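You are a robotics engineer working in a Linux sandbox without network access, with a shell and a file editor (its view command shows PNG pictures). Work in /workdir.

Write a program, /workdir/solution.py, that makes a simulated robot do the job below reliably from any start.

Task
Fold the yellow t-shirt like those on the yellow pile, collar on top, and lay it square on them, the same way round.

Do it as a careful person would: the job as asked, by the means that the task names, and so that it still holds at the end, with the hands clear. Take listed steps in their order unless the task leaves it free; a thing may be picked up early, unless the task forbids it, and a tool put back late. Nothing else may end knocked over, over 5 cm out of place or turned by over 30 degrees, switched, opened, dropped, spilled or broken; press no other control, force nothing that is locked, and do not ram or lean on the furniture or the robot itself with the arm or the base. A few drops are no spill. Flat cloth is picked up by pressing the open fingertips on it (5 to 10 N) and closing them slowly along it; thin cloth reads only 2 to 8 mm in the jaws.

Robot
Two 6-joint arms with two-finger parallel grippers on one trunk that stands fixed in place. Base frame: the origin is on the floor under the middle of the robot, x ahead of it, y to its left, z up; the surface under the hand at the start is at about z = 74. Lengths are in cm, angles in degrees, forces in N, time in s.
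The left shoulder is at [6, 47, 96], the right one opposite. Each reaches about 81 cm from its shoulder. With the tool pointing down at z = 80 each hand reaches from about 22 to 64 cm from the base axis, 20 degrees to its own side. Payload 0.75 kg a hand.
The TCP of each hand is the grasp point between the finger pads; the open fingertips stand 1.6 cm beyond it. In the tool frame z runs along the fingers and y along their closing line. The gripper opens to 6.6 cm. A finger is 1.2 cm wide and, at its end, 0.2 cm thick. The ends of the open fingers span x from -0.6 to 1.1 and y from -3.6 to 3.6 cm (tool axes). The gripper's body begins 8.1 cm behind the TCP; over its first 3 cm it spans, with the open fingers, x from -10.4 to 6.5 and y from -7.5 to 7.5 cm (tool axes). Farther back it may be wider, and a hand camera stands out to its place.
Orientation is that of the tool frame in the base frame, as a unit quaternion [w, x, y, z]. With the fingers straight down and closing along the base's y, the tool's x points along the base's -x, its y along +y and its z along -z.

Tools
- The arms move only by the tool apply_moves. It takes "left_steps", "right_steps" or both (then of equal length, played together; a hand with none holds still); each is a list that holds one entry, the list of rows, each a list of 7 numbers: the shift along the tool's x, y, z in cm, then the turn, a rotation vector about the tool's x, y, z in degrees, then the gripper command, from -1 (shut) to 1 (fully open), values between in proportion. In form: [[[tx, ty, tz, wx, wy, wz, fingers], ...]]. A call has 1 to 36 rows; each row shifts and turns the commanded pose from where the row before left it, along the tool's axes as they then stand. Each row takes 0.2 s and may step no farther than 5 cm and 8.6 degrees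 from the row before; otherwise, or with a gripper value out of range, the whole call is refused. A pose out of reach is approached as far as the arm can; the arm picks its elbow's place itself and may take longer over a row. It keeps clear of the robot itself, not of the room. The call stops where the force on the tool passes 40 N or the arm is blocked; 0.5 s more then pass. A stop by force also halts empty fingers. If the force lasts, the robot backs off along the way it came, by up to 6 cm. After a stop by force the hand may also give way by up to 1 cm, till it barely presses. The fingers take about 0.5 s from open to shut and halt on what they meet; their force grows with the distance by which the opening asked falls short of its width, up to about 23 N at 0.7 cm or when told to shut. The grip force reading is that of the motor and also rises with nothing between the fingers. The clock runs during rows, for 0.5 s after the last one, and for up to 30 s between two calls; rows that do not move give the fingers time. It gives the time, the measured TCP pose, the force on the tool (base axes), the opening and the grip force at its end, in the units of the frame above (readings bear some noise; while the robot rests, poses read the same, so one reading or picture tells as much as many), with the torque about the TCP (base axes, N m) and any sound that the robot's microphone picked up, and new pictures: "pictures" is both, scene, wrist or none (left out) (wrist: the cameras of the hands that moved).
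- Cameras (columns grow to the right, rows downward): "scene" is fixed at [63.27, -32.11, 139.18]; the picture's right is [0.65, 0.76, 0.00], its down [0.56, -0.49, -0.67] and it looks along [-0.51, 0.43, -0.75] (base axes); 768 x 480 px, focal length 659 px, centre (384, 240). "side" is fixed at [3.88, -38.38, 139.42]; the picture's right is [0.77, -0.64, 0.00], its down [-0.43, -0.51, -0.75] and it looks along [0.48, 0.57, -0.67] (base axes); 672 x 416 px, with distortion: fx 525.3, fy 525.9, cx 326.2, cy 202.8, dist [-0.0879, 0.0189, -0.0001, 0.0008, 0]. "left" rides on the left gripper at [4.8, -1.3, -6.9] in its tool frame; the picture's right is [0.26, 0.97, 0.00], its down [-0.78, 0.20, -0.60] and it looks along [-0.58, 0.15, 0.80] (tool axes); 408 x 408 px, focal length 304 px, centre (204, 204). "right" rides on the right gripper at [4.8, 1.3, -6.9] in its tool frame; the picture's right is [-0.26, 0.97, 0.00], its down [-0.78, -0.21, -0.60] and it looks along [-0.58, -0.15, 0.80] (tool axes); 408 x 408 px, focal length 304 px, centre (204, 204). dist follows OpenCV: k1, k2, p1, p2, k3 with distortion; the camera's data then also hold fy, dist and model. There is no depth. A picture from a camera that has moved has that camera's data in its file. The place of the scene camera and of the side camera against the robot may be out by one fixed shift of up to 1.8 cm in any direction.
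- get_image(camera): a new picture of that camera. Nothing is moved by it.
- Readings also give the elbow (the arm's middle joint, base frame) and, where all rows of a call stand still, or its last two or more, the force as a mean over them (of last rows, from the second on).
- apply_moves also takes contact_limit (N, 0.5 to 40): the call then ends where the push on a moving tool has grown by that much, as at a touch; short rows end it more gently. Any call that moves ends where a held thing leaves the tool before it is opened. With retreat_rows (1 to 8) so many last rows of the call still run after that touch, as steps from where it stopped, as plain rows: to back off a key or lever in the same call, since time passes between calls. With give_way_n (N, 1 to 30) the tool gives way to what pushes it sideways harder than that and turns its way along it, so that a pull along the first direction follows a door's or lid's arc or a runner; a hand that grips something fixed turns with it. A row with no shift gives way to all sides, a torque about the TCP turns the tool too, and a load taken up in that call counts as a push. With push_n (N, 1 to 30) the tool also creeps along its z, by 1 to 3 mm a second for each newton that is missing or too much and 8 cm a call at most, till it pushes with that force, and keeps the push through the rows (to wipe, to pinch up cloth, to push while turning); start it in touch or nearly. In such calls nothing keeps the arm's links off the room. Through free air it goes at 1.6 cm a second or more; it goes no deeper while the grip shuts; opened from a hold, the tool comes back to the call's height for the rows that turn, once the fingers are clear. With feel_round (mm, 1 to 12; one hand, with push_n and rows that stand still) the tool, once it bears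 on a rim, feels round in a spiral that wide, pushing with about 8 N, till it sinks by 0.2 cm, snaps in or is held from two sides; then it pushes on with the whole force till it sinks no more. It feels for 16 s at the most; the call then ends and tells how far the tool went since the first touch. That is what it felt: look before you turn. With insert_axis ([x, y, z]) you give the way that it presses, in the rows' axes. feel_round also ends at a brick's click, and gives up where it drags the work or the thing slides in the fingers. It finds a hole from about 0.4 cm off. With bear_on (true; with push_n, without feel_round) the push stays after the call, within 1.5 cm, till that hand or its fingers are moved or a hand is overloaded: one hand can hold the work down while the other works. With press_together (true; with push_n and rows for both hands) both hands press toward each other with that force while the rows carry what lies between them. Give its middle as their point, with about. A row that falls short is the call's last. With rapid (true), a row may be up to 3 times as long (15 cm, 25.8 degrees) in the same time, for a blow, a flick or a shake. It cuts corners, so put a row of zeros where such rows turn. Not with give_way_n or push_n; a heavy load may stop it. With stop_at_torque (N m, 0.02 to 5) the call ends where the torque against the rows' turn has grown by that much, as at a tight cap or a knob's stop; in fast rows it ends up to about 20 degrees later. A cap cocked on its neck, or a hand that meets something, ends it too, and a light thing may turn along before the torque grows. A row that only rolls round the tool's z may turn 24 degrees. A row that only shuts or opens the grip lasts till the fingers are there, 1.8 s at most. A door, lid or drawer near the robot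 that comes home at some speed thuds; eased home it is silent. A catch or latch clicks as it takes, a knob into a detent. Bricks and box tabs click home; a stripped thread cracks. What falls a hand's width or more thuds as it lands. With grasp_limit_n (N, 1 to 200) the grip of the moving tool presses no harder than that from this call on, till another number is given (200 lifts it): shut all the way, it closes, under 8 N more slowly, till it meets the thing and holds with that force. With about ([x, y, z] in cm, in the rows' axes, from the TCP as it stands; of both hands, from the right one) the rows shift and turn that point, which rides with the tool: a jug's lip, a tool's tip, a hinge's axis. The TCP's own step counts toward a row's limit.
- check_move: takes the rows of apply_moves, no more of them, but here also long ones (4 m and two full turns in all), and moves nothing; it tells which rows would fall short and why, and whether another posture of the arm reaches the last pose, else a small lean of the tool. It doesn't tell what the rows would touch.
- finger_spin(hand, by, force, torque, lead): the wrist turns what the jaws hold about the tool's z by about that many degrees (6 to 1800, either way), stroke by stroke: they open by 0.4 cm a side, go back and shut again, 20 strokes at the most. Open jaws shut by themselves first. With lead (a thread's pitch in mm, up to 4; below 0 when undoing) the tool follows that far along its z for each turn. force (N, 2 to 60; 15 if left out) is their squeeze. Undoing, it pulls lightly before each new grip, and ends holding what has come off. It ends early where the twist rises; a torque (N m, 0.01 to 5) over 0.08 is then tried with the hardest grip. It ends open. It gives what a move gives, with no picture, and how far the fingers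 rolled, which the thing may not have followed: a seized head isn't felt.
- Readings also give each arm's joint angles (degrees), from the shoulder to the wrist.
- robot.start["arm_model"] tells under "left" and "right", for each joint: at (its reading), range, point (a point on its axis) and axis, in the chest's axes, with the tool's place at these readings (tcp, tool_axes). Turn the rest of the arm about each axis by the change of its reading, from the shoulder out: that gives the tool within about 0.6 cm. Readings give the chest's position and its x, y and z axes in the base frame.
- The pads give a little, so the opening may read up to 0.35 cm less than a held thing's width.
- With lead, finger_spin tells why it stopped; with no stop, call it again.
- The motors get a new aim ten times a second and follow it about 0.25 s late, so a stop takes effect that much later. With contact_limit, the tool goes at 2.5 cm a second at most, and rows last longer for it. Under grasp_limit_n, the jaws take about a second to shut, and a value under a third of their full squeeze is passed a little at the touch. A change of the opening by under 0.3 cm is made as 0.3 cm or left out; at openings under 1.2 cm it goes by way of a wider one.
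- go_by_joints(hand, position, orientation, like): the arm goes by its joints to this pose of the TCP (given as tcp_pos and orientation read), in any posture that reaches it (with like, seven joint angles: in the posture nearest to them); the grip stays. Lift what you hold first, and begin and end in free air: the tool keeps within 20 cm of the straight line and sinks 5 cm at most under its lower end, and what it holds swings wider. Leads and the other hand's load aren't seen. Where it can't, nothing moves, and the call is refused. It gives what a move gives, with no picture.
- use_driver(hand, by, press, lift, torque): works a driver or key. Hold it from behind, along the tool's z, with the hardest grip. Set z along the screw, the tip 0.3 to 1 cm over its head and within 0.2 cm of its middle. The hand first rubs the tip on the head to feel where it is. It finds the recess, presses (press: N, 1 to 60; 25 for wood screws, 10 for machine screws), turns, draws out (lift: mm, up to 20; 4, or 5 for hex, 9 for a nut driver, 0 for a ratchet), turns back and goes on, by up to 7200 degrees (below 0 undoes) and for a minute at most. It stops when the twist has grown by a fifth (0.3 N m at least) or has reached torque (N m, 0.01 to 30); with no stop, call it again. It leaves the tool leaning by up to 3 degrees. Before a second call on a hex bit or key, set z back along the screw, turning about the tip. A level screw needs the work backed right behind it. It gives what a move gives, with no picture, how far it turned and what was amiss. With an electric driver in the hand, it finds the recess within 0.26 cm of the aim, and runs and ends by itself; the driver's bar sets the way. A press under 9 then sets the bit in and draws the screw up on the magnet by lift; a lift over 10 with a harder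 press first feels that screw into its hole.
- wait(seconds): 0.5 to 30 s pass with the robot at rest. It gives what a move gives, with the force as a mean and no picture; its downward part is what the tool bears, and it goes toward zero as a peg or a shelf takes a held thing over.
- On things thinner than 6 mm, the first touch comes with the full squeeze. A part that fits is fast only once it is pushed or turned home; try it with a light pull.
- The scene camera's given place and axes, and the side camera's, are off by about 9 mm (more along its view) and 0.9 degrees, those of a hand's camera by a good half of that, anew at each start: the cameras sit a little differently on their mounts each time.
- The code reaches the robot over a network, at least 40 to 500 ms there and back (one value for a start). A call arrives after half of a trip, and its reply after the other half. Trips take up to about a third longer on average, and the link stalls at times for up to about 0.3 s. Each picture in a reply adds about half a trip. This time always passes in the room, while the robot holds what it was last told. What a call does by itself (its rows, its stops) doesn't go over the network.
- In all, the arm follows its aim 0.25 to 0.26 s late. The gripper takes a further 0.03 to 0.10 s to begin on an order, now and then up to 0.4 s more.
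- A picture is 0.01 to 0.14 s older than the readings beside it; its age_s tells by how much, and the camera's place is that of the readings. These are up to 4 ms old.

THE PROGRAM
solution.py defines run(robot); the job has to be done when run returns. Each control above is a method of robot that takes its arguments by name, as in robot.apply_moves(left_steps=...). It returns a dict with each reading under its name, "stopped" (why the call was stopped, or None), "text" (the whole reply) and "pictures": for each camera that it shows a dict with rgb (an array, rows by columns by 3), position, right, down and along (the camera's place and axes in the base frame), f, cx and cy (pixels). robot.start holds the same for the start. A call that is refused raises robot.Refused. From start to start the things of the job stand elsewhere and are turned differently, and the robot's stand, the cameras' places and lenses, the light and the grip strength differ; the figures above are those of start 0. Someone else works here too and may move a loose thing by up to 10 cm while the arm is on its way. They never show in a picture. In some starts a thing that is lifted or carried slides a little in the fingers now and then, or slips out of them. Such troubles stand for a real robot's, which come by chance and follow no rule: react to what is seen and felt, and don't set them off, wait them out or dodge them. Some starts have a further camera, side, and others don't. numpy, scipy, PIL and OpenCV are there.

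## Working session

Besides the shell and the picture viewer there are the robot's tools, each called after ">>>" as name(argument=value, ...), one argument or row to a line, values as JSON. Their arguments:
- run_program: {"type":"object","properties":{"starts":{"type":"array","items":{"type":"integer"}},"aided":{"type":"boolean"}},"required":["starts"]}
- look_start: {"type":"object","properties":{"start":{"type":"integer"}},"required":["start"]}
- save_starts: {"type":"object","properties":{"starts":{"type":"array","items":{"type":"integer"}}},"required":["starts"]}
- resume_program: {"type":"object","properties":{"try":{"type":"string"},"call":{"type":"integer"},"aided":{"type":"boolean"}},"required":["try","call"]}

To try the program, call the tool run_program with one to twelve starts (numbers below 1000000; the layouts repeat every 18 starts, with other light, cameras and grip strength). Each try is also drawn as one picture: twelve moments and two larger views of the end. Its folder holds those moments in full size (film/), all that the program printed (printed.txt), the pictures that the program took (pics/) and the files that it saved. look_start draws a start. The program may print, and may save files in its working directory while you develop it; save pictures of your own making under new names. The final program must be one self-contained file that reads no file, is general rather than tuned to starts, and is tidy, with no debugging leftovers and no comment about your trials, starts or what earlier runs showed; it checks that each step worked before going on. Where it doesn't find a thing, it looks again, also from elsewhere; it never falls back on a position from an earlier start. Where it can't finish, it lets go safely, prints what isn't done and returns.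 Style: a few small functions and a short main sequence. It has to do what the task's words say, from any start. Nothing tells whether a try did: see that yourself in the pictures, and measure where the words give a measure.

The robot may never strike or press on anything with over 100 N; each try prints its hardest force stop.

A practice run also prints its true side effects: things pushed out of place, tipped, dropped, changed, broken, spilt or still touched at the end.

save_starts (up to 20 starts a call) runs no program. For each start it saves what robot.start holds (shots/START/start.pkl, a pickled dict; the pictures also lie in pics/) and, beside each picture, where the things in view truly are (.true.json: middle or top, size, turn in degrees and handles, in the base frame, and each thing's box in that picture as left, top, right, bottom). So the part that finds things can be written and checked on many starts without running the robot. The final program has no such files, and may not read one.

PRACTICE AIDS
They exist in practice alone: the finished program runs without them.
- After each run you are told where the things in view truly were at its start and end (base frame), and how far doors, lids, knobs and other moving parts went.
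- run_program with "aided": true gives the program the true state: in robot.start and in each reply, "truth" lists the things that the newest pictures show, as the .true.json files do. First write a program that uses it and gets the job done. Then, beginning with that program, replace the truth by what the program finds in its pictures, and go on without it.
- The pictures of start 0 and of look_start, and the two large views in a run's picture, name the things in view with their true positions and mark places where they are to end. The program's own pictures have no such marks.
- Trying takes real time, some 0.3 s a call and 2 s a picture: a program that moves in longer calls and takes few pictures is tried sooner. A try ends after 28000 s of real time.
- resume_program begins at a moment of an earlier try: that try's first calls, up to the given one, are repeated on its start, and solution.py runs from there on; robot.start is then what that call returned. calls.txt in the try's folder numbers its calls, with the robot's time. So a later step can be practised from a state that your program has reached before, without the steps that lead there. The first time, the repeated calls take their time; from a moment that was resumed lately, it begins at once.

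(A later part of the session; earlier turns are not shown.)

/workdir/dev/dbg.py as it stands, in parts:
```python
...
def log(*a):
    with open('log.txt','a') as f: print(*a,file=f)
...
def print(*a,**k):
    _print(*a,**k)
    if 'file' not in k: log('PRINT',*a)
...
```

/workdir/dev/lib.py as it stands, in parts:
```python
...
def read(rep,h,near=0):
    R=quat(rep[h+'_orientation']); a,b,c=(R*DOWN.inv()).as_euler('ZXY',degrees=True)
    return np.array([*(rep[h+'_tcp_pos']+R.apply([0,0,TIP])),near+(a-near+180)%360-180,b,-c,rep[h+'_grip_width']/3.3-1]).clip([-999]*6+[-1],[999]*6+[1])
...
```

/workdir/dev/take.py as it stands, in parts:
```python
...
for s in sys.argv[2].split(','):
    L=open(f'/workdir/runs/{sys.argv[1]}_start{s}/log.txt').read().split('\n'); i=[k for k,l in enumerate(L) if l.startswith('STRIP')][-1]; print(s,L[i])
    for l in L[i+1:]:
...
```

```bash
cd /workdir && for s in 72 73 75 76 77 79 80 81 82 84 87 89; do echo == $s; grep -E "shove" runs/033_start$s/log.txt | grep -v "rise" | cut -c1-150 | sed 's/make_room.//; s/shove.//; s/slide.//' | awk 'NR>2 && NR<=8'; done
```

```text
== 72
 37 hover t=113 l [ 49.8   7.   75.5 -68.4   3.3  26.7   1. ] off [-0.  -0.1 -0.5 -0.3  0.2 -0.5] F [ 1.3 -0.3  2.2] w 6.6 
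 37 hover t=113 r [50.8 -5.7 75.5 74.5 -1.2 28.9  1. ] off [-0.1 -0.1 -0.6  0.5  0.4 -0.8] F [-1.3 -0.8  2.5] w 6.6 
 38 t=114 l [ 49.8   7.   74.3 -68.4   3.3  26.7   1. ] off [ 0.2 -0.3  0.4  0.6  0.1  0.3] F [-3.9  3.1 12.2] w 6.6 
 38 t=114 r [50.8 -5.7 74.3 74.4 -1.3 28.9  1. ] off [ 0.2  0.2  0.5 -0.3  0.4  0.3] F [-4.3 -4.5 13.1] w 6.6 
 39 t=117 l [ 61.    7.4  74.3 -72.    3.4  42.2   1. ] off [-0.3 -1.   0.2 -0.3 -0.6  0.3] F [-0.9 -0.3  8.2] w 6.6 
 39 t=117 r [61.  -7.4 74.3 69.3 -1.5 44.9  1. ] off [-0.2  1.2  0.6  0.1  0.9  0.5] F [-1.8 -0.5 10.1] w 6.6 
== 73
 42 hover t=121 l [ 47.8   7.5  75.5 -70.4  -0.4  28.2   1. ] off [-0.1  0.2 -0.6  0.1 -0.7 -1. ] F [-3.4  3.   5.9] w 6.6 
 42 hover t=121 r [47.7 -5.3 75.5 71.4 -1.3 27.7  1. ] off [-0.1 -0.1 -0.3  0.4  0.3 -0.4] F [0.4 0.9 1.4] w 6.6 
 43 t=122 l [ 47.8   7.5  74.3 -70.4  -0.3  28.2   1. ] off [ 0.4 -0.3  0.5  0.9 -0.8  0.3] F [-4.7  3.9 15.3] w 6.6 
 43 t=122 r [47.7 -5.3 74.3 71.4 -1.3 27.7  1. ] off [ 0.2  0.2  0.5 -0.1  0.2  0.4] F [-4.4 -4.5 14.1] w 6.6 
 44 t=124 l [ 61.    7.4  74.3 -69.7  -0.2  44.9   1. ] off [-0.  -1.5  0.9  0.4 -1.   0.7] F [-1.1 -1.  11. ] w 6.6 
 44 t=124 r [61.  -7.4 74.3 71.6 -1.9 44.1  1. ] off [-0.3  1.2  0.7  1.   0.2  0.6] F [-0.2  0.7  9.1] w 6.6 
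== 75
 47 hover t=134 l [ 49.8   6.3  75.5 -66.5  -0.9  29.6   1. ] off [ 0.1  0.1 -0.3 -0.3 -0.2 -0.6] F [-2.9  3.1  6.5] w 6.58 
 47 hover t=134 r [49.8 -6.5 75.5 65.8  4.8 28.2  1. ] off [-0.   0.1 -0.5  0.6 -0.3 -0.6] F [0.7 0.2 1.2] w 6.59 
 48 t=136 l [ 49.8   6.3  74.3 -66.5  -0.9  29.6   1. ] off [ 0.6 -0.4  0.8  0.2  0.2  0.8] F [-2.4  3.9 14.4] w 6.59 
 48 t=136 r [49.8 -6.5 74.3 65.8  4.7 28.1  1. ] off [ 0.3  0.2  0.5 -0.1 -0.1  0.3] F [-2.  -1.8 12.2] w 6.59 
 49 t=138 l [ 61.    7.4  74.3 -66.3  -1.2  45.6   1. ] off [-2.  -2.   1.1 -1.5  0.3 -8.5] F [ 1.5 -0.5  3.5] w 6.59 ERR stoppe
 49 t=138 r [61.  -7.4 74.3 67.1  5.3 45.8  1. ] off [ -2.1   1.4   0.8   0.2   0.5 -10.7] F [5.3 3.2 2.2] w 6.58 ERR stopped in
== 76
 37 hover t=118 l [ 50.9   6.8  75.5 -69.9  -4.4  26.8   1. ] off [-0.1 -0.  -0.4 -0.6 -0.3 -0.7] F [-0.4  0.   1.8] w 6.59 
 37 hover t=118 r [50.3 -5.9 75.5 64.2  1.9 27.3  1. ] off [-0.3 -0.2 -0.8  0.3  0.4 -1.1] F [-3.4 -3.2  2.5] w 6.59 
 38 t=120 l [ 50.9   6.8  74.3 -69.9  -4.4  26.8   1. ] off [ 0.  -0.1  0.3  0.2 -0.6 -0.3] F [-4.8  4.9 10.7] w 6.59 
 38 t=120 r [50.3 -5.9 74.3 64.2  1.9 27.3  1. ] off [ 0.2  0.3  0.3 -0.4  0.5  0.1] F [-4.6 -4.  11.2] w 6.59 
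 39 t=122 l [ 61.    7.4  74.3 -68.3  -3.8  45.8   1. ] off [-0.4 -1.6  0.7  0.2 -1.8  0.7] F [ 0.6 -1.5 12. ] w 6.59 
 39 t=122 r [61.  -7.4 74.3 68.   2.6 44.   1. ] off [-0.1  1.3  0.5 -0.1  1.4  0.5] F [ 0.3  1.3 10.7] w 6.59 
== 77
 37 hover t=105 l [ 49.4   7.   75.5 -67.1  -0.6  28.1   1. ] off [-0.3  0.  -0.6  0.  -0.7 -0.9] F [-1.5  1.6  3.4] w 6.56 
 37 hover t=105 r [49.2 -5.8 75.5 70.1  1.  27.1  1. ] off [-0.3 -0.2 -0.7  0.1  0.5 -1. ] F [-2.4 -1.9  4.1] w 6.56 
 38 t=106 l [ 49.4   7.   74.3 -67.1  -0.6  28.1   1. ] off [ 0.  -0.3  0.5  0.8 -0.7  0.2] F [-4.6  3.6 13.4] w 6.6 
 38 t=106 r [49.2 -5.8 74.3 70.1  1.  27.1  1. ] off [ 0.1  0.1  0.4 -0.5  0.4 -0.1] F [-4.7 -3.3 12.7] w 6.6 
 39 t=108 l [ 61.    7.4  74.3 -66.4  -1.6  44.    1. ] off [-0.3 -1.4  0.7 -0.1 -1.3  0.7] F [-1.3  0.  10.3] w 6.6 
 39 t=108 r [61.  -7.4 74.3 71.3  0.7 44.3  1. ] off [-0.2  1.3  0.7 -0.2  0.9  0.4] F [-1.2  1.9  8.7] w 6.6 
== 79
 42 hover t=115 l [ 48.8   7.7  75.5 -66.3  -0.5  27.4   1. ] off [-0.2  0.1 -0.7  0.  -0.6 -1. ] F [-3.3  2.1  2.5] w 6.61 
 42 hover t=115 r [49.4 -5.1 75.5 75.3 -5.1 25.3  1. ] off [-0.3 -0.4 -1.   0.3  0.8 -1.3] F [-4.1 -3.4  2. ] w 6.61 
 43 t=116 l [ 48.8   7.7  74.3 -66.3  -0.5  27.4   1. ] off [ 0.1 -0.2  0.3  0.7 -0.5  0.1] F [-4.   2.7 10.4] w 6.61 
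 43 t=116 r [49.4 -5.1 74.3 75.4 -5.1 25.3  1. ] off [ 0.1  0.   0.  -0.5  0.5 -0.2] F [-5.  -4.1 11.2] w 6.61 
 44 t=119 l [ 61.    7.4  74.3 -69.5  -0.8  44.    1. ] off [ 0.  -0.9  0.5  0.  -0.8  0.7] F [-1.6 -0.8  6.8] w 6.61 
 44 t=119 r [61.  -7.4 74.3 71.6 -4.7 40.4  1. ] off [ 0.1  0.6 -0.2  0.4  0.4 -0.2] F [0.6 1.3 4.9] w 6.61 
== 80
 37 hover t=109 l [ 51.4   6.7  75.5 -72.4   0.7  25.9   1. ] off [ 0.1  0.1 -0.6  0.  -0.4 -0.9] F [-1.8  1.1  2.2] w 6.6 
 37 hover t=109 r [51.1 -6.1 75.5 67.3  1.7 27.   1. ] off [-0.1 -0.4 -0.7 -0.3  0.2 -1. ] F [-3.5 -3.7  3.5] w 6.6 
 38 t=110 l [ 51.4   6.7  74.3 -72.4   0.7  25.9   1. ] off [ 0.3 -0.   0.2  0.3  0.  -0.1] F [1.1 0.1 6.4] w 6.6 
 38 t=110 r [51.1 -6.1 74.3 67.3  1.8 27.   1. ] off [ 0.4  0.   0.4 -0.9  0.1  0.3] F [-3.5 -4.4 13.4] w 6.6 
 39 t=113 l [ 61.    7.4  74.3 -71.2   0.5  42.5   1. ] off [-0.1 -0.7  0.2 -0.2 -1.1 -0. ] F [-3.7  1.1  8.2] w 6.6 
 39 t=113 r [61.  -7.4 74.3 69.3  2.1 44.1  1. ] off [-0.3  1.5  0.7 -0.1  1.1  0.7] F [-0.9 -0.1 10.3] w 6.6 
== 81
 37 hover t=118 l [ 51.2   7.7  75.5 -76.    3.6  24.3   1. ] off [-0.2  0.  -0.7 -0.  -0.3 -0.9] F [-0.8 -0.4  1.6] w 6.6 
 37 hover t=118 r [51.3 -5.1 75.5 71.1 -1.6 26.9  1. ] off [-0.1 -0.1 -0.7  0.   0.1 -0.9] F [0.5 1.  2.4] w 6.6 
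 38 t=119 l [ 51.2   7.7  74.3 -76.    3.5  24.3   1. ] off [-0.  -0.1 -0.2  0.3 -0.4 -0.4] F [-3.   3.7  8.6] w 6.6 
 38 t=119 r [51.3 -5.1 74.3 71.1 -1.6 27.   1. ] off [ 0.1 -0.   0.1 -0.6  0.4 -0.2] F [-3.2 -3.  10.2] w 6.6 
 39 t=122 l [ 61.    7.4  74.3 -76.2   4.3  40.8   1. ] off [-0.3 -0.7 -0.2 -0.1 -0.5 -0.1] F [-0.1  0.2  4.3] w 6.6 
 39 t=122 r [61.  -7.4 74.3 70.1 -1.3 42.9  1. ] off [-0.1  0.8  0.1  0.2  0.8  0.2] F [0.1 0.7 7.4] w 6.6 
== 82
 42 hover t=124 l [ 51.2   6.7  75.5 -72.1   0.6  26.4   1. ] off [ 0.   0.  -0.6 -0.1 -0.  -0.5] F [ 0.7 -0.4  2.1] w 6.59 
 42 hover t=124 r [51.2 -6.2 75.5 69.   0.  27.6  1. ] off [-0.2  0.  -0.8  0.6  0.7 -1.1] F [0.2 0.6 1.6] w 6.58 
 43 t=125 l [ 51.2   6.7  74.3 -72.1   0.6  26.5   1. ] off [ 0.2 -0.1  0.3  0.   0.3  0.2] F [-4.8  3.6 11.8] w 6.59 
 43 t=125 r [51.2 -6.2 74.3 69.   0.  27.6  1. ] off [ 0.1  0.2  0.2 -0.4  0.9 -0.1] F [-3.8 -3.3 12.5] w 6.59 
 44 t=127 l [ 61.    7.4  74.3 -72.1   0.9  43.2   1. ] off [-0.3 -1.2  0.5 -1.   0.3  0.7] F [-2.1  0.1  8.8] w 6.59 
 44 t=127 r [61.  -7.4 74.3 69.1  0.3 43.9  1. ] off [-0.3  1.3  0.3  0.1  1.5  0.4] F [ 0.   0.  11.7] w 6.59 
== 84
 47 hover t=130 l [ 49.3   6.3  75.5 -67.6   0.3  30.9   1. ] off [-0.  -0.1 -0.1 -0.2 -0.1  0. ] F [-0.5  0.5  4.5] w 6.59 
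 47 hover t=130 r [49.3 -6.5 75.5 66.8  2.2 29.6  1. ] off [ 0.1 -0.  -0.4 -0.2  0.9 -0.9] F [-4.5 -3.7  9.4] w 6.59 
 48 t=131 l [ 49.3   6.3  74.3 -67.5   0.3  30.8   1. ] off [ 0.3 -0.3  1.   1.  -0.5  1.1] F [-5.   4.5 18.4] w 6.59 
 48 t=131 r [49.3 -6.5 74.3 66.7  2.2 29.6  1. ] off [ 0.6  0.3  0.8 -0.8  0.8  0.5] F [-8.6 -8.6 21.4] w 6.55 
 49 t=132 l [ 61.    7.4  74.3 -66.8   0.6  46.6   1. ] off [-10.1  -1.8   1.2   0.9  -1.2 -13.8] F [ 5.1 -3.7  3.4] w 6.55 ERR 
 49 t=132 r [61.  -7.4 74.3 67.   2.3 46.3  1. ] off [-10.3   1.6   0.9  -1.1   1.1 -16.4] F [3.3 3.3 3.2] w 6.59 ERR stopped in
== 87
 37 hover t=110 l [ 51.1   5.7  75.5 -71.7  -0.6  27.7   1. ] off [-0.1 -0.1 -0.5 -0.4 -0.6 -0.9] F [-3.3  1.9  3.8] w 6.6 
 37 hover t=110 r [50.5 -7.1 75.5 66.4  1.9 27.6  1. ] off [-0.2  0.1 -0.6  0.4  0.7 -0.9] F [-1.6 -0.4  4. ] w 6.6 
 38 t=112 l [ 51.1   5.7  74.3 -71.7  -0.6  27.7   1. ] off [ 0.3 -0.4  0.5 -0.5 -0.1  0.2] F [-4.7  3.8 11.5] w 6.6 
 38 t=112 r [50.5 -7.1 74.3 66.4  1.9 27.6  1. ] off [ 0.1  0.4  0.5 -0.4  0.6  0.3] F [-4.7 -4.3 15.1] w 6.6 
 39 t=114 l [ 61.    7.4  74.3 -69.2  -0.8  44.2   1. ] off [-0.2 -1.7  0.8 -1.5  0.2  0.7] F [-1.5 -0.8  9.1] w 6.6 
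 39 t=114 r [61.  -7.4 74.3 69.5  1.9 44.8  1. ] off [-0.3  1.6  0.8  0.1  1.4  0.8] F [-1.8  0.2 11.9] w 6.6 
== 89
 37 hover t=109 l [ 50.7   6.7  75.5 -69.   -0.7  27.6   1. ] off [ 0.  -0.  -0.5 -0.1 -0.3 -0.4] F [0.5 0.3 2.6] w 6.59 
 37 hover t=109 r [50.8 -6.1 75.5 68.6  0.3 29.1  1. ] off [ 0.1 -0.  -0.3 -0.3  0.5 -0.4] F [0.6 0.5 6.6] w 6.59 
 38 t=110 l [ 50.7   6.7  74.3 -69.   -0.7  27.6   1. ] off [ 0.2 -0.2  0.5  0.7 -0.5  0.4] F [-3.9  3.2 13.1] w 6.59 
 38 t=110 r [50.8 -6.1 74.3 68.6  0.2 29.1  1. ] off [ 0.3  0.1  0.8 -1.   0.4  0.3] F [-4.1 -3.9 16.6] w 6.59 
 39 t=112 l [ 61.    7.4  74.3 -69.7  -0.7  44.3   1. ] off [ 0.1 -1.1  0.8  0.2 -1.1  0.9] F [-1.  -0.9  9.7] w 6.59 
 39 t=112 r [61.  -7.4 74.3 67.7  0.3 45.2  1. ] off [-0.3  1.2  1.1  0.   1.1  0.8] F [-0.7  1.4 10.8] w 6.59 
```

```bash
cd /workdir && python3 dev/pick.py 033 84,75,73 spin,f1,f2,turn,shove,tuck,dock,laid 1900
```

```text
(no output)
```

View /tmp/a.png

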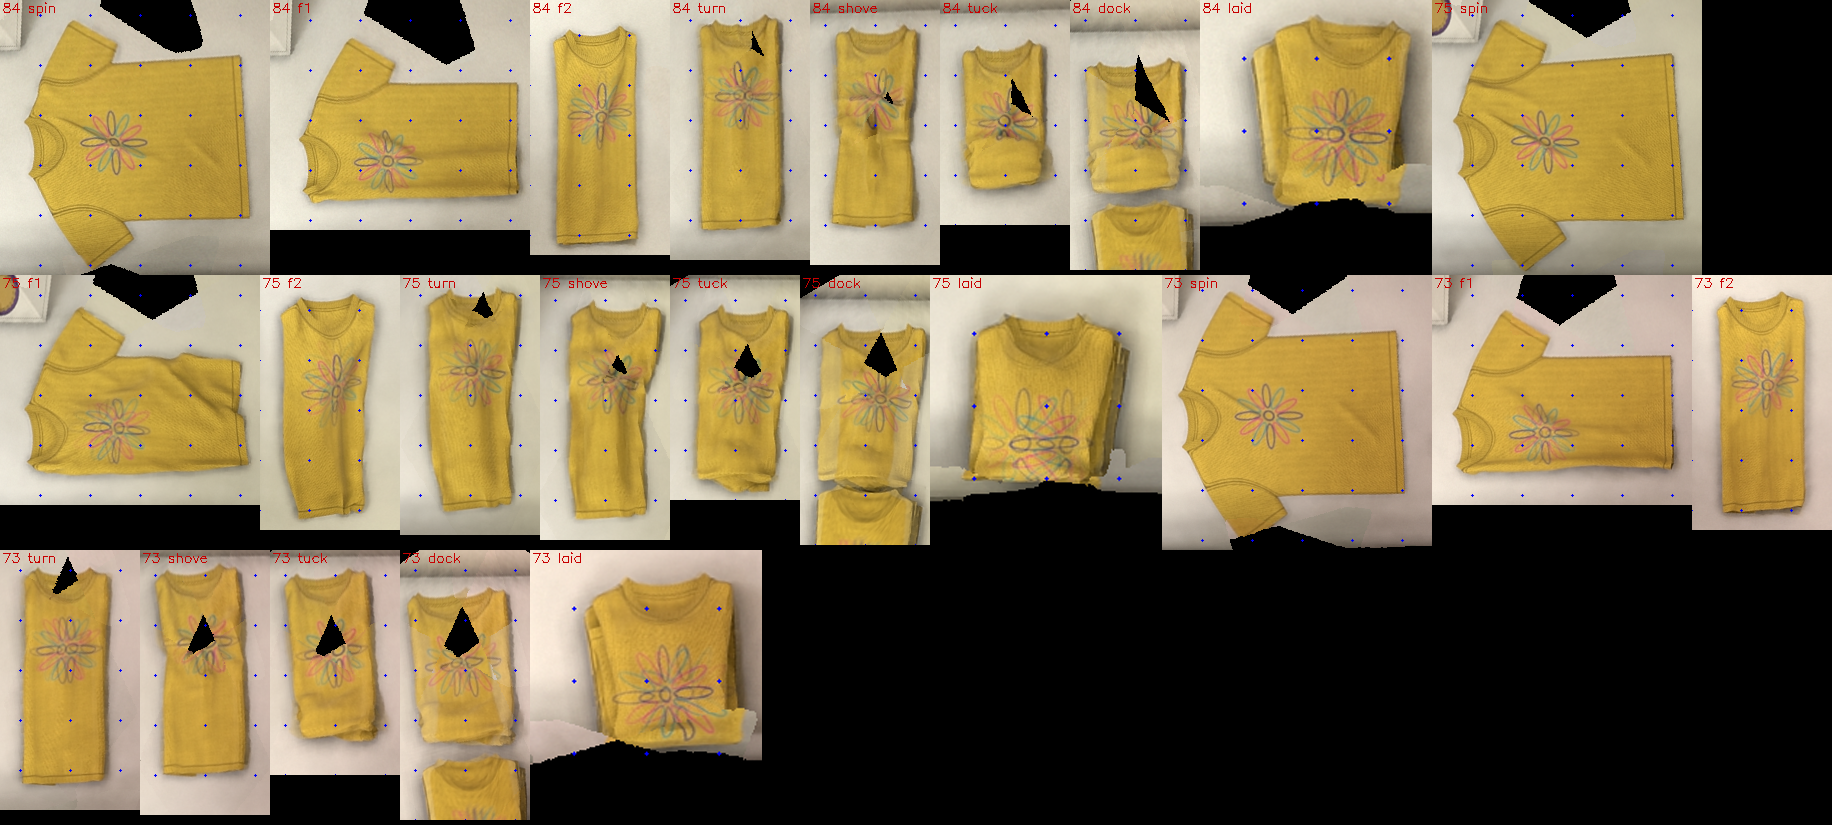

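```bash
cd /workdir && for s in 84 73; do echo == $s; awk '/LOOK.*lay_on/{f=1} f' runs/033_start$s/log.txt | grep -v "views" | head -26 | cut -c1-330 | sed 's/lay_on_pile.//; s/drag_onto.//' | grep -v -E "hover|PROF|BREADTH"; done
```

```text
== 84
LOOK 14 call 118 pile [('neck', [76.4, -0.1, 74.2], 'own', [[57.4, 2.7, 74.1], [54.7, -2.0, 74.4], [68.1, 3.8, 74.6], [67.9, 2.1, 75.2]], 'cor', [[76.6, -7.8, 75.2], [75.3, 8.5, 74.9], [48.7, 7.8, 76.0], [49.2, -7.8, 77.1]], 'top', 78.3, 0.31)]
PILE 0.56 32.9-1.6j 4.4
STRIP 74.5+0.1j 0.0 L 26.8 w 15.3
121 take/pinch/shut_on t=302 l [ 53.7   5.7  75.6 -67.5   0.3  34.8   0.6] off [ 0.4 -0.4  0.3  0.4 -0.8 -0.5] F [-0.1  1.3 11.2] w 5.11 
121 take/pinch/shut_on t=302 r [53.7 -5.5 75.6 67.   2.3 33.8  0.6] off [ 0.2  0.2  0.6 -0.5  0.4  0.5] F [-2.9 -3.5 10. ] w 5.11 
122 take/pinch/shut_on t=316 l [ 54.1   5.3  75.9 -67.1  -0.5  34.4  -1. ] off [-0.2 -0.3  0.  -0.8  0.6  0.1] F [-1.9  1.   9.8] w 0.63 
122 take/pinch/shut_on t=316 r [53.9 -5.3 76.2 66.5  2.8 34.3 -1. ] off [ 0.2  0.3  0.1 -0.3 -0.6  0.6] F [-0.8  0.8 10.4] w 0.81 
PINCH {'l': 0.63, 'r': 0.81}
123 t=318 l [ 50.7   5.5  80.7 -67.1  14.9  37.5  -1. ] off [-0.8  0.5 -2.7 -0.9 -1.1 -2.5] F [ 4.8 -5.6 -3.1] w 0.59 
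123 t=318 r [ 50.7  -5.5  80.7  66.4 -12.5  36.2  -1. ] off [-1.  -0.  -2.4  1.5  0.8 -2.6] F [ 4.6  5.3 -2.5] w 0.7 
124 t=322 l [ 29.8   3.7  85.2 -65.9  -1.   37.1  -1. ] off [-0.2  0.3 -1.1 -0.5  0.3 -1.2] F [ 0.7 -4.   0.1] w 0.59 
124 t=322 r [30.1 -7.3 85.2 68.3  2.4 35.2 -1. ] off [-0.5 -0.1 -0.8  1.1  0.2 -1.3] F [ 2.5  5.7 -1. ] w 0.7 
125 t=324 l [ 23.5   3.5  80.6 -64.5 -13.1  35.   -1. ] off [ 0.1  0.3 -0.5 -0.2  0.3 -0.5] F [ 0.4 -1.4  1.4] w 0.59 
125 t=324 r [23.8 -7.5 80.6 67.7 15.7 34.1 -1. ] off [-0.1 -0.2 -0.3  0.3 -0.2 -0.5] F [0.5 2.1 3.5] w 0.7 
126 release/release t=326 l [ 23.5   3.5  90.2 -66.  -14.9  36.8  -0.2] off [-0.2  0.9 -2.3  0.8 -0.2 -3. ] F [-1.1 -0.5 -2.3] w 2.63 
126 release/release t=326 r [23.8 -7.5 90.2 68.8 16.7 35.  -0.2] off [-0.8 -0.6 -2.  -0.3  0.3 -3. ] F [-0.4 -0.3 -2.4] w 2.63 
LOOK 15 call 128 pile [('neck', [45.4, -4.7, 78.3], 'own', [[34.4, -0.4, 78.6], [26.7, -4.2, 79.3], [38.5, 2.2, 78.6], [38.2, -0.3, 79.4]], 'cor', [[44.5, 5.9, 78.3], [21.0, 6.1, 78.6], [19.9, -9.3, 79.6], [44.2, -12.6, 77.7]], 'top', 82.0, 0.3), ([34.3, -0.9, 77.1], -87.0)]
PILE 0.57 32.7-2.4j 1.7
PUSH l 32.7-2.4j 2 > 34.8-15.2j 17 chord 13.0+0.0j off -2.5 cost 3.1
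131 put_pile_back/slide/push_pile t=338 l [ 29.8  10.3  75.2 -86.    0.7  16.4   1. ] off [-0.1  0.5 -0.5  1.  -1.  -1.1] F [-3.8  6.4 10.8] w 6.51 
== 73
LOOK 15 call 125 pile [('neck', [79.9, 1.4, 74.2], 'own', [[56.1, 2.9, 74.3], [53.2, -4.3, 74.2], [72.2, 3.1, 74.4], [70.5, -6.1, 74.1]], 'cor', [[80.3, -7.6, 75.2], [80.8, 6.9, 74.5], [47.2, 6.3, 76.3], [47.7, -8.8, 74.1]], 'top', 78.2, 0.38), ([32.7, -2.3, 77.1], -84.0)]
PILE 0.57 32.1-2.2j 6.5
STRIP 79.2+1.7j 4.4 L 31.9 w 16.1
128 take/pinch/shut_on t=308 l [ 58.    5.8  75.6 -65.4  -0.3  40.1   0.3] off [ 0.1 -0.2 -0.3 -0.2 -0.6 -0.5] F [-5.6  2.6 11. ] w 4.31 
128 take/pinch/shut_on t=308 r [58.9 -5.4 75.6 76.  -1.9 44.1  0.3] off [ 0.4  0.4 -0.6  0.3 -0.2  0.3] F [-5.5 -3.3  9.4] w 4.29 
129 take/pinch/shut_on t=317 l [ 58.1   5.6  75.3 -65.5  -0.9  39.6  -1. ] off [ 0.2 -0.2 -0.  -0.3  0.7  0.5] F [-1.9  0.1 11.9] w 0.44 
129 take/pinch/shut_on t=317 r [59.3 -5.1 75.  76.2 -2.1 44.4 -1. ] off [ 0.6  0.1  0.  -0.7 -0.1  0.7] F [-2.1 -2.8 10.1] w 0.7 
PINCH {'l': 0.44, 'r': 0.7}
130 t=320 l [ 52.4   5.5  85.3 -65.4  14.4  33.5  -1. ] off [-0.5  0.3 -2.9 -1.  -1.2 -2.7] F [ 3.9 -5.3 -2.1] w 0.42 
130 t=320 r [ 53.2  -6.   85.3  76.4 -16.5  32.6  -1. ] off [-1.1  0.  -3.   1.4  1.6 -2.6] F [ 5.7  4.4 -1.6] w 0.62 
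131 t=325 l [ 28.7   3.3  85.2 -65.7  -0.6  33.3  -1. ] off [-0.   0.5 -1.1  0.  -0.  -1.4] F [ 1.3 -5.   0.3] w 0.4 
131 t=325 r [29.5 -8.1 85.2 76.  -1.5 33.1 -1. ] off [-0.5 -0.2 -1.4  0.6  0.3 -1.8] F [ 1.8  4.4 -1.6] w 0.62 
132 t=327 l [ 22.4   2.9  80.6 -65.4 -14.3  33.2  -1. ] off [ 0.4  0.3 -0.4  0.4  0.3 -0.5] F [ 0.8 -1.4  2.1] w 0.37 
132 t=327 r [23.2 -8.6 80.6 76.  12.5 33.4 -1. ] off [ 0.2 -0.3 -0.5  0.2 -0.5 -0.7] F [1.1 1.3 1.7] w 0.48 
133 release/release t=329 l [ 22.4   2.9  90.2 -65.8 -14.6  33.3  -0.2] off [-0.3  0.8 -2.1  0.7  0.  -2.8] F [-1.  -0.4 -2.3] w 2.68 
133 release/release t=329 r [23.2 -8.6 90.2 76.1 12.5 33.6 -0.2] off [-0.6 -0.8 -2.1 -0.6  0.6 -2.9] F [ 0.1  0.7 -2.1] w 2.6 
LOOK 16 call 135 pile [('neck', [43.4, -3.2, 78.3], 'own', [[38.6, 2.4, 78.6], [35.2, -4.8, 79.4], [36.4, 2.1, 79.7], [37.2, -7.5, 79.3]], 'cor', [[43.3, -12.3, 78.9], [41.5, 6.6, 79.1], [20.7, 4.4, 79.8], [21.3, -12.3, 79.2]], 'top', 81.6, 0.29), ([32.5, -2.3, 77.1], -84.0)]
PILE 0.65 32.4-2.8j 6.0
PUSH l 32.4-2.8j 6 > 36.3-15.2j 29 chord 13.0+0.0j off -3.8 cost 3.3
138 put_pile_back/slide/push_pile t=340 l [ 27.3   9.5  75.2 -83.6  -0.4  13.6   1. ] off [-0.2  0.2 -0.9  0.3 -0.3 -1.1] F [ 0.6 -0.5  0.9] w 6.6 
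```

```bash
cd /workdir && cat dev/swing.py; python3 dev/swing.py 029,033 1
```

```text
# regression of the laid packet's lateral place on what the hands read
import re,glob,sys,numpy as np
np.set_printoptions(precision=2,suppress=True,linewidth=200)
def arr(s): return [np.array(x.split(),float) for x in re.findall(r'\[([^\]]*)\]',s)]
U=lambda a:np.exp(1j*np.radians(a))
R=[]
for run in sys.argv[1].split(','):
  for f in sorted(glob.glob(f'/workdir/runs/{run}_start*/log.txt'),key=lambda f:int(re.search(r'start(\d+)',f)[1])):
    L=open(f).read().split('\n'); P={};W={};E={}; on=False; res=[]; pile=None; done=False
    for l in L:
        if l.startswith('STRIP') and not E: p=l.split(); strip=(complex(p[1]),U(float(p[2])))
        if l.startswith('PILE') and not E: p=l.split(); pile=(complex(p[2]),U(float(p[3])))
        m=re.match(r' *\d+ (\S+) t=\d+ (\w)',l)
        if m and 'shut_on' in m[1]: w,o=arr(l)[:2]; P[m[2]]=complex(*(w[:2]+o[:2])); W[m[2]]=float(re.search(r' w ([\d.]+)',l)[1])
        if m and m[1].endswith('lay_on_pile/drag_onto'): w,o=arr(l)[:2]; E[m[2]]=complex(*(w[:2]+o[:2]))
        if l.startswith('LOOK') and E:
            n=T=None
            for e in eval(l[l.index('['):]):
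                if e[0]=='neck': n=e
                elif e[0][2]>76: T=(complex(*e[0][:2]),U(e[1]+90))
            if n and T:
                g=lambda p:(complex(*p[:2])-T[0])/T[1]; c=sorted((g(p) for p in n[5]),key=lambda q:q.real)
                res.append((g(n[1]).imag,(c[2]+c[3]).imag/2,(c[0]+c[1]).imag/2,g(n[1]).real,(c[0]+c[1]).real/2))
    if not res: continue
    p={h:(P[h]-strip[0])/strip[1] for h in P}; e={h:(E[h]-pile[0])/pile[1] for h in E}
    lead=(p['l']-p['r']).real; mid=(p['l']+p['r']).imag/2; emid=(e['l']+e['r']).imag/2; eturn=-np.degrees((e['l']-e['r']).real/(e['l']-e['r']).imag)
    R.append((int(run),int(re.search(r'start(\d+)',f)[1]),lead,W['l']-W['r'],mid,emid,eturn,*res[0],*res[-1][:3]))
R=np.array(R)
if len(sys.argv)>2: print('run start lead dw mid emid eturn | neck shoulders crease neckx creasex | end'); print(R.round(1))
print('mean',R.mean(0)[2:],'\nsd',R.std(0)[2:])
base=R[:,5]-R[:,4]
for name,y,arm in(('neck',R[:,7],20),('shoulders',R[:,8],19),('crease',R[:,9],-1)):
    t=y-base-arm*np.radians(R[:,6]); A=np.c_[R[:,2:4],np.ones(len(R))]; k=np.linalg.lstsq(A,t,rcond=None)[0]
    A2=np.c_[R[:,2:7],np.ones(len(R))]; k2=np.linalg.lstsq(A2,y,rcond=None)[0]
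    print(name,'lead,dw,const',k,'sd %.2f -> %.2f'%(t.std(),(t-A@k).std()),'free',k2,'%.2f'%(y-A2@k2).std())
run start lead dw mid emid eturn | neck shoulders crease neckx creasex | end
[[ 29.   54.   -0.4  -0.3   0.5   0.1  -0.1   0.2   0.2  -0.6  10.9 -11.2  -0.   -0.   -0.9]
 [ 29.   55.   -0.1   0.5   0.5  -0.6  -2.6  -1.   -0.4  -0.5  10.1 -11.   -1.1  -0.5  -1.3]
 [ 29.   56.    0.1  -0.3   0.4   0.2   0.2   0.    0.4   0.4  10.7  -9.7  -0.4   0.    0.1]
 [ 29.   57.    0.1  -0.    0.3   0.6  -0.1   1.4   0.6  -0.4   9.3 -12.7   1.1   0.2  -0.5]
 [ 29.   59.    0.1  -0.    0.4  -0.8  -0.9  -0.9  -0.5  -2.7   9.9 -11.5  -1.4  -1.3  -3. ]
 [ 29.   61.    0.   -0.1  -0.2  -0.4   0.8   1.2   1.9  -1.2  11.1  -9.3   1.    2.   -1.3]
 [ 29.   62.    0.    0.1   0.3  -0.8   0.    2.3  -2.1  -1.7   9.1 -10.9   2.   -2.2  -1.8]
 [ 29.   63.    0.   -0.2   0.6   0.2  -1.3  -0.1  -0.8  -0.4  10.4  -9.8  -0.3  -1.2  -0.1]
 [ 29.   66.   -0.2   0.2   0.2  -1.1  -3.1  -1.2  -1.9  -2.2   9.4 -12.1  -1.1  -1.9  -2.2]
 [ 29.   68.   -0.2  -0.1   0.4   0.5  -2.4   0.9   1.8   0.1  10.3 -12.    0.3   1.2  -0.5]
 [ 29.   69.   -0.1  -0.3   0.5  -0.5  -0.5  -1.1  -0.7  -1.7  10.1 -10.4  -1.3  -1.   -1.9]
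 [ 29.   70.   -0.1  -0.3   0.3   0.3  -2.4   0.9   1.6  -0.2  10.  -11.7   0.4   1.2  -0.8]
 [ 33.   72.   -0.2   0.2  -0.    0.5  -2.4  -0.4  -0.3   0.3  10.7 -11.6  -1.4  -1.4  -1.2]
 [ 33.   73.   -0.8  -0.3   0.    0.4  -3.7  -2.   -1.6  -0.4  10.7 -11.6  -3.2  -2.6  -1.4]
 [ 33.   75.   -0.    0.    0.    0.5  -1.7   0.6   0.4  -0.   10.4 -12.   -0.4  -0.7  -0.7]
 [ 33.   76.    0.2  -0.    0.1   0.3  -2.6  -0.1  -0.6   0.3   9.6 -11.3  -1.   -1.5  -1.1]
 [ 33.   77.    0.1  -0.   -0.1   0.4  -1.9  -1.    0.7  -0.8   9.6 -12.6  -1.6   0.   -1.5]
 [ 33.   79.    0.2  -0.1   0.1   0.5  -3.7  -0.6   0.6  -0.4  11.1 -10.8  -1.4  -0.1  -1.4]
 [ 33.   80.   -0.2   0.1   0.1   0.7  -3.5  -0.6  -1.3   0.7  10.9 -10.8  -1.8  -2.6  -0.2]
 [ 33.   81.   -0.5   0.    0.1   0.5  -2.8   0.2  -0.2   0.9  11.2  -8.9  -0.9  -1.5  -1.2]
 [ 33.   82.    0.1   0.3   0.    0.5  -2.8  -0.2   1.3   0.5  10.4 -10.7  -0.9   1.7  -0.1]
 [ 33.   84.   -0.2  -0.2  -0.1   0.4  -3.9  -4.4  -3.    0.   10.9 -13.9  -6.1  -4.1  -0.6]
 [ 33.   87.    0.6   0.    0.2   0.2  -1.   -0.   -0.1  -0.3  11.4 -10.9  -1.3  -1.3  -1.6]
 [ 33.   89.   -0.   -0.   -0.2   0.3  -2.4  -0.1  -0.2   0.8  11.3 -11.1  -1.2  -1.3  -0.3]]
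mean [ -0.07  -0.03   0.19   0.11  -1.87  -0.24  -0.18  -0.4   10.4  -11.19  -0.92  -0.78  -1.06] 
sd [0.27 0.21 0.24 0.5  1.35 1.27 1.21 0.92 0.66 1.09 1.52 1.42 0.73]
neck lead,dw,const [0.61 1.09 0.56] sd 1.19 -> 1.15 free [-0.17  2.18  0.4   0.94  0.76  1.05] 0.91
shoulders lead,dw,const [0.73 0.32 0.58] sd 1.06 -> 1.04 free [ 0.53  0.81 -0.09  1.22  0.44  0.59] 1.01
crease lead,dw,const [-0.33  0.46 -0.36] sd 0.56 -> 0.55 free [-0.37  1.02 -0.03  1.65  0.03 -0.52] 0.46
```

```bash
cd /workdir && cat > dev/shift.py <<'E'
# shift.py run starts: neck in the top shirt's frame after each push back
import sys,re,numpy as np
for s in sys.argv[2].split(','):
    L=open(f'/workdir/runs/{sys.argv[1]}_start{s}/log.txt').read().split('\n'); after=False; out=[]
    for l in L:
        if 'drag_onto' in l: after=True
        if after and l.startswith('PUSH'): p=l.split(); out.append(f'<{p[1]} {complex(p[8]).real:.0f} {float(p[6])-float(p[3]):+.0f}d>')
        if l.startswith('LOOK') and after:
            n=T=None
            for e in eval(l[l.index('['):]):
                if e[0]=='neck': n=e
                elif e[0][2]>76: T=(complex(*e[0][:2]),e[1]+90)
            if n and T:
                f=lambda p:(complex(*p[:2])-T[0])/np.exp(1j*np.radians(T[1]))
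                out.append(f'{f(n[1]):.1f}/{(f(n[3][0])+f(n[3][1])).imag/2:.1f}'.replace('j',''))
    print(s,' '.join(out))
E
python3 dev/shift.py 033 72,73,75,76,77,79,80,81,82,84,87,89; python3 dev/shift.py 029 54,55,56,57,59,61,62,63,66,68,69,70; awk '/LOOK 16/{f=1} f' runs/033_start73/log.txt | head -22 | tail -18 | cut -c1-200
```

```text
72 <l 18 +0d> 10.7-0.4/0.7 <l 10 +0d> 10.8-0.9/0.2 <r 21 +26d> 10.9-1.6/-0.6 <r 2 +5d> 10.9-1.3/-0.3 <r 10 +13d> 10.9-1.4/-0.5
73 10.7-2.0/0.6 <l 13 +23d> 10.7-2.4/0.3 <r 13 -8d> 10.6-2.8/-0.1 <r 16 -32d> 10.7-3.2/-0.5
75 <l 10 +12d> 10.4+0.6/3.0 <r 20 +24d> 10.3+0.1/2.6 <r 20 -45d> 10.5-0.4/2.0
76 9.6-0.1/-1.1 <l 16 +19d> 9.6-0.2/-1.3 <r 20 +25d> 9.6-0.6/-1.7 <r 18 -49d> 9.6-1.0/-2.2 <r 3 -7d> <r 9 -4d> <r 6 -3d>
77 <l 16 +28d> 9.6-1.0/-0.9 <r 22 -35d> 9.7-1.4/-1.3 <r 8 -16d> 9.7-1.6/-1.6
79 11.1-0.6/1.5 <l 13 +8d> 11.2-0.8/1.0 <r 22 +5d> 11.1-1.3/0.7 <r 12 -2d> 11.3-1.4/0.5
80 10.9-0.6/-0.4 <l 13 +24d> 10.8-0.6/-0.6 <r 19 -18d> 10.9-1.2/-1.1 <r 11 -23d> 11.1-1.8/-1.6
81 11.2+0.2/-0.8 <l 16 +28d> 11.4+0.0/-1.2 <r 20 -30d> 11.5-0.6/-1.9 <r 8 -21d> 11.5-0.9/-2.1
82 <l 16 +19d> 10.4-0.2/2.1 <r 24 -26d> 10.4-0.8/1.6 <r 6 -10d> 10.4-0.9/1.5
84 10.9-4.4/-1.2 <l 13 +15d> 10.1-5.0/-1.6 <r 19 +6d> 9.7-5.7/-2.1 <r 7 +0d> 9.5-6.1/-2.3
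87 11.4-0.0/1.9 <l 16 +28d> 11.4-0.1/1.8 <l 10 +25d> 11.5-0.3/1.6 <r 10 -13d> 11.6-0.2/1.6 <r 13 -31d> 11.5-1.1/0.7 <r 3 -4d> 11.5-1.3/0.7 <r 2 +0d> 11.5-1.3/0.7 <r 2 +0d> 11.5-1.3/0.7 <r 2 +0d> 11.5-1.3/0.7 <r 2 +0d> 11.5-1.3/0.7 <r 2 +0d> 11.5-1.3/0.7
89 11.3-0.1/2.8 <l 18 +22d> 11.3-0.2/2.6 <r 20 -20d> 11.4-0.5/2.2 <r 10 -14d> 11.5-1.2/1.8
54 <l 13 -8d> 10.9+0.2/-2.3 <r 22 +22d> 10.8+0.2/-2.4 <r 9 +9d> 10.8-0.0/-2.5
55 10.1-1.0/0.6 <l 13 +23d> 10.0-1.0/0.5 <l 16 +28d> 10.0-1.1/0.5 <r 18 -39d> 9.9-1.0/0.4 <r 7 -22d> 10.0-1.1/0.3
56 10.7+0.0/0.2 <l 14 -1d> 10.9-0.2/0.0 <r 20 +10d> 10.8-0.2/-0.0 <r 11 +7d> 10.9-0.4/-0.1
57 <l 16 +23d> <l 16 +23d> 9.3+1.4/-1.8 <r 24 -31d> <r 9 -17d> 9.3+1.1/-2.0
59 9.9-0.9/-2.8 <l 16 +19d> 10.0-1.1/-3.0 <r 19 -41d> 10.0-1.1/-3.1 <r 8 -16d> 10.1-1.4/-3.3
61 <l 16 +0d> 11.1+1.2/5.0 <r 20 +0d> 11.1+0.9/4.9 <r 9 +1d> 11.2+1.0/5.0
62 9.1+2.3/-5.2 <l 16 +24d> <l 16 +24d> 9.0+2.2/-5.4 <r 19 -41d> 8.9+2.2/-5.5 <r 8 -14d> 9.1+2.0/-5.8
63 10.4-0.1/-2.3 <l 16 +37d> 10.3-0.2/-2.4 <r 29 -40d> 10.4-0.9/-2.9 <r 4 -2d> 10.5-0.3/-2.5
66 <l 16 +9d> <l 16 +10d> 9.4-1.2/-1.3 <r 24 -9d> 9.3-1.1/-1.3
68 10.3+0.9/3.5 <l 21 +10d> <l 18 +11d> 10.4+0.6/2.9 <r 22 -10d> 10.5+0.3/2.7
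69 10.1-1.1/-2.4 <l 15 +28d> 10.2-1.2/-2.5 <r 23 -40d> 10.2-1.3/-2.6 <r 10 -8d>
70 10.0+0.9/4.4 <l 16 +18d> 10.1+0.7/3.9 <l 13 +8d> 10.0+0.6/3.5 <r 24 -19d> 10.0+0.4/3.5 <r 8 -11d> 10.0+0.4/3.6
137 slide/push_pile/hover t=338 l [ 27.3   9.5  75.2 -83.6  -0.4  13.6   1. ] off [-0.2  0.2 -0.7  0.3 -0.3 -1.1] F [-1.4  0.2  2.7] w 6.6 
138 put_pile_back/slide/push_pile t=340 l [ 27.3   9.5  75.2 -83.6  -0.4  13.6   1. ] off [-0.2  0.2 -0.9  0.3 -0.3 -1.1] F [ 0.6 -0.5  0.9] w 6.6 
139 put_pile_back/slide/push_pile t=342 l [ 27.3   9.5  75.9 -83.7  -0.5  13.6   1. ] off [-0.3  0.1 -0.6 -0.4 -0.4 -0.9] F [ 1.7 -1.7 -2.9] w 6.6 
140 put_pile_back/slide/push_pile t=344 l [ 27.6   6.7  75.7 -83.7  -0.5  13.6   1. ] off [-0.2  0.4  0.1 -0.2 -0.1 -0.4] F [-1.8  2.3  1.2] w 6.6 
141 put_pile_back/slide/push_pile t=346 l [ 27.2   3.7  75.  -79.1  -0.6  13.5   1. ] off [-0.   0.5  0.2  0.3 -0.1 -0.7] F [-2.2  4.6  1.8] w 6.6 
142 put_pile_back/slide/push_pile t=348 l [ 27.1   0.7  74.9 -74.5  -0.8  13.4   1. ] off [-0.2  0.6  0.1  0.1 -0.1 -0.7] F [-2.8  4.7  0.6] w 6.6 
143 put_pile_back/slide/push_pile t=349 l [ 27.2  -2.3  75.  -69.9  -0.9  13.3   1. ] off [-0.2  0.5 -0.  -0.1 -0.1 -0.7] F [-2.9  4.6  1.4] w 6.6 
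144 put_pile_back/slide/push_pile t=351 l [ 27.5  -5.4  75.  -65.3  -1.   13.2   1. ] off [-0.1  0.5 -0.1 -0.1  0.  -0.9] F [-2.6  5.9  1.9] w 6.6 
145 put_pile_back/slide/push_pile t=353 l [ 28.2  -8.3  75.1 -60.7  -1.1  13.1   1. ] off [-0.2  0.4 -0.2 -0.2  0.  -0.6] F [-1.6  5.8  1.5] w 6.6 
146 put_pile_back/slide/push_pile t=354 l [ 27.2  -6.6  76.2 -60.7  -1.1  13.1   1. ] off [-0.2  0.5 -1.3 -0.2  0.2 -1.7] F [ 2.2 -5.9 -2.3] w 6.6 
147 pile/views/rise t=355 l [ 27.2  -6.6  88.  -60.7  -1.1  13.1   1. ] off [-0.2  0.6 -1.7 -0.3  0.4 -2.1] F [ 0.9 -0.1 -1.7] w 6.6 
147 pile/views/rise t=355 r [ 28. -24. 115.  92. -11.  -8.   1.] off [-0.2  0.2 -0.7  0.5  0.8 -1.3] F [-0.5  0.  -0.3] w 6.6 
148 slide/pile/views t=358 l [ 28.  24. 115. -92.  11.  -8.   1.] off [ 0.3 -0.3 -0.5 -0.5 -1.  -0.9] F [ 1.3 -0.7 -2.4] w 6.6 
148 slide/pile/views t=358 r [ 28. -24. 115.  92. -11.  -8.   1.] off [-0.2  0.2 -0.7  0.5  0.8 -1.3] F [-0.7 -0.1 -0.3] w 6.6 
LOOK 17 call 148 put_pile_back/slide/pile [('neck', [46.9, -11.7, 78.3], 'own', [[40.3, -8.2, 78.6], [39.8, -16.2, 79.4], [38.4, -9.3, 79.7], [42.5, -17.9, 79.2]], 'cor', [[50.0, -20.2, 78.6], [41.6, 
PILE 0.71 36.5-15.2j 25.6
PUSH r 36.5-15.2j 26 > 41.3-27.2j 18 chord 13.0+0.0j off 1.3 cost 3.1
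149 slide/push_pile/hover t=365 r [ 32.1  -3.1  78.6 -61.9  -0.4  12.7   1. ] off [-0.5 -0.5 -0.8  0.5 -1.3  0.8] F [-0.1  1.5  1.3] w 6.6 
```

```bash
cd /workdir && ls runs/033_start72 runs/033_start72/film; python3 - <<'E'
import cv2
im=cv2.imread('/workdir/runs/033_start72/film.png'); print(im.shape)
E
```

```text
runs/033_start72:
L01.png
L02.png
L03.png
L04.png
L05.png
L06.png
L07.png
L08.png
L09.png
L10.png
L11.png
L12.png
L13.png
L14.png
L15.png
L16.png
L17.png
L18.png
calls.txt
film
film.png
log.txt
pics
printed.txt
solution.py

runs/033_start72/film:
00_0s.png
01_27s.png
02_46s.png
03_69s.png
04_98s.png
05_118s.png
06_152s.png
07_180s.png
08_224s.png
09_293s.png
10_344s.png
11_408s.png
(1000, 1280, 3)
```

View /workdir/runs/033_start72/film.png

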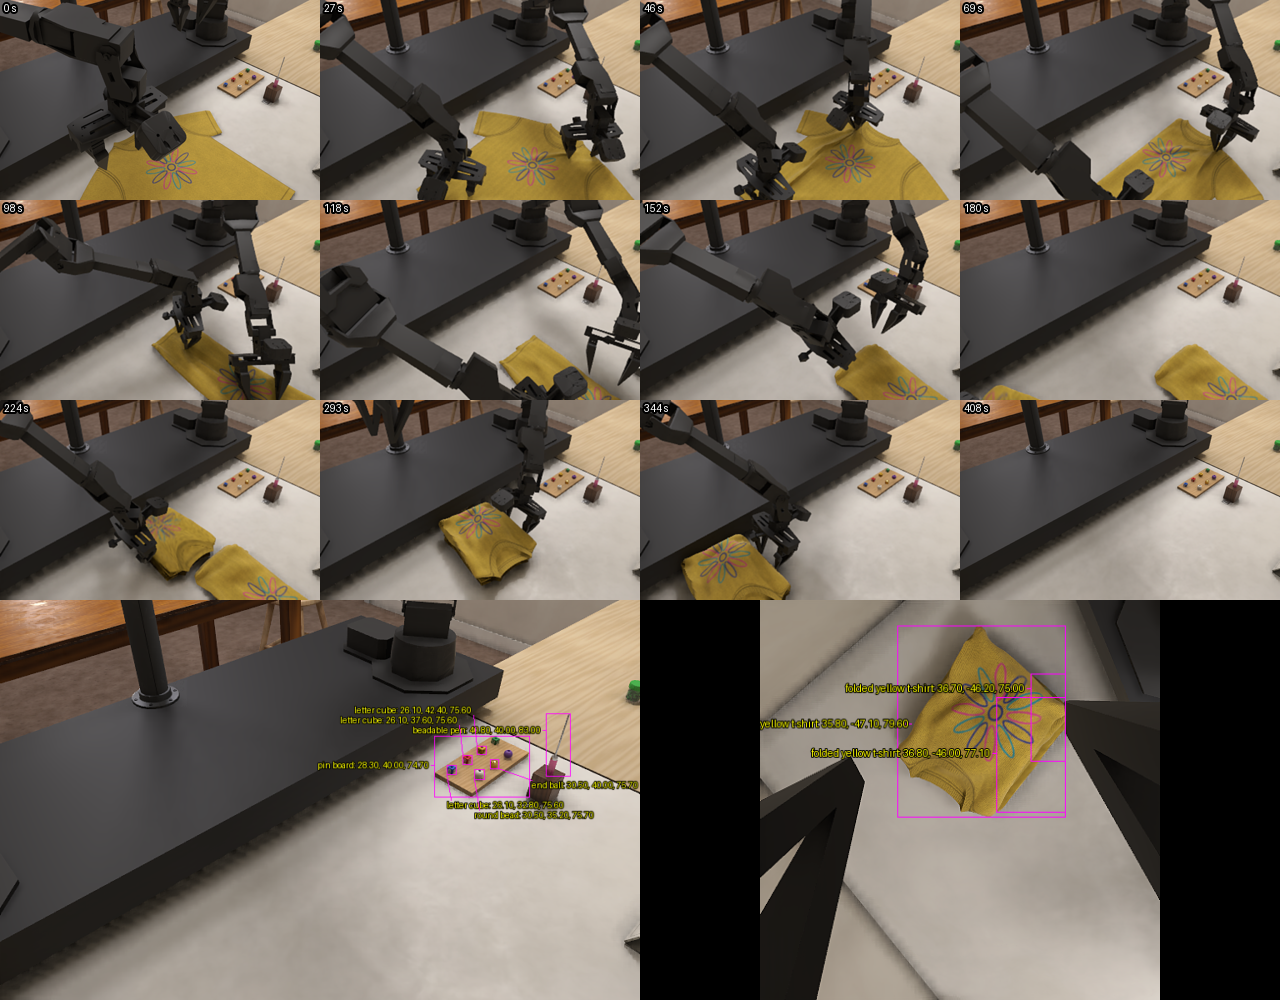

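```bash
cd /workdir && cat > dev/last.py <<'E'
# last.py run starts [n]: crop of the last right-hand picture (n-th from the end)
import sys,glob,cv2,numpy as np
ims=[]; n=int(sys.argv[3]) if len(sys.argv)>3 else 1
for s in sys.argv[2].split(','):
    f=sorted(glob.glob(f'/workdir/runs/{sys.argv[1]}_start{s}/pics/*right.png'))[-n]; im=cv2.imread(f)
    b,g,r=cv2.GaussianBlur(im,(0,0),2).astype(float).transpose(2,0,1); m=((np.minimum(r,g)-b)/(np.minimum(r,g)+6)>.5)&(r>60)&(g>.6*r)
    k,lab,st,c=cv2.connectedComponentsWithStats(m.astype(np.uint8)); i=1+st[1:,4].argmax(); x,y,w,h=st[i,:4]
    S=1.45; o=cv2.warpAffine(im,np.array([[S,0,158-S*(x+w/2)],[0,S,158-S*(y+h/2)]]),(316,316),flags=cv2.INTER_CUBIC)
    o=np.clip(o*(200/np.median(r[lab==i])),0,255).astype(np.uint8); cv2.putText(o,s,(2,14),0,.55,(0,0,255),2); ims.append(o)
ims+=[np.zeros_like(ims[0])]*(-len(ims)%6)
cv2.imwrite('/tmp/a.png',np.vstack([np.hstack(ims[i:i+6]) for i in range(0,len(ims),6)]))
E
python3 dev/last.py 033 72,73,75,76,77,79,80,81,82,84,87,89
```

```text
(no output)
```

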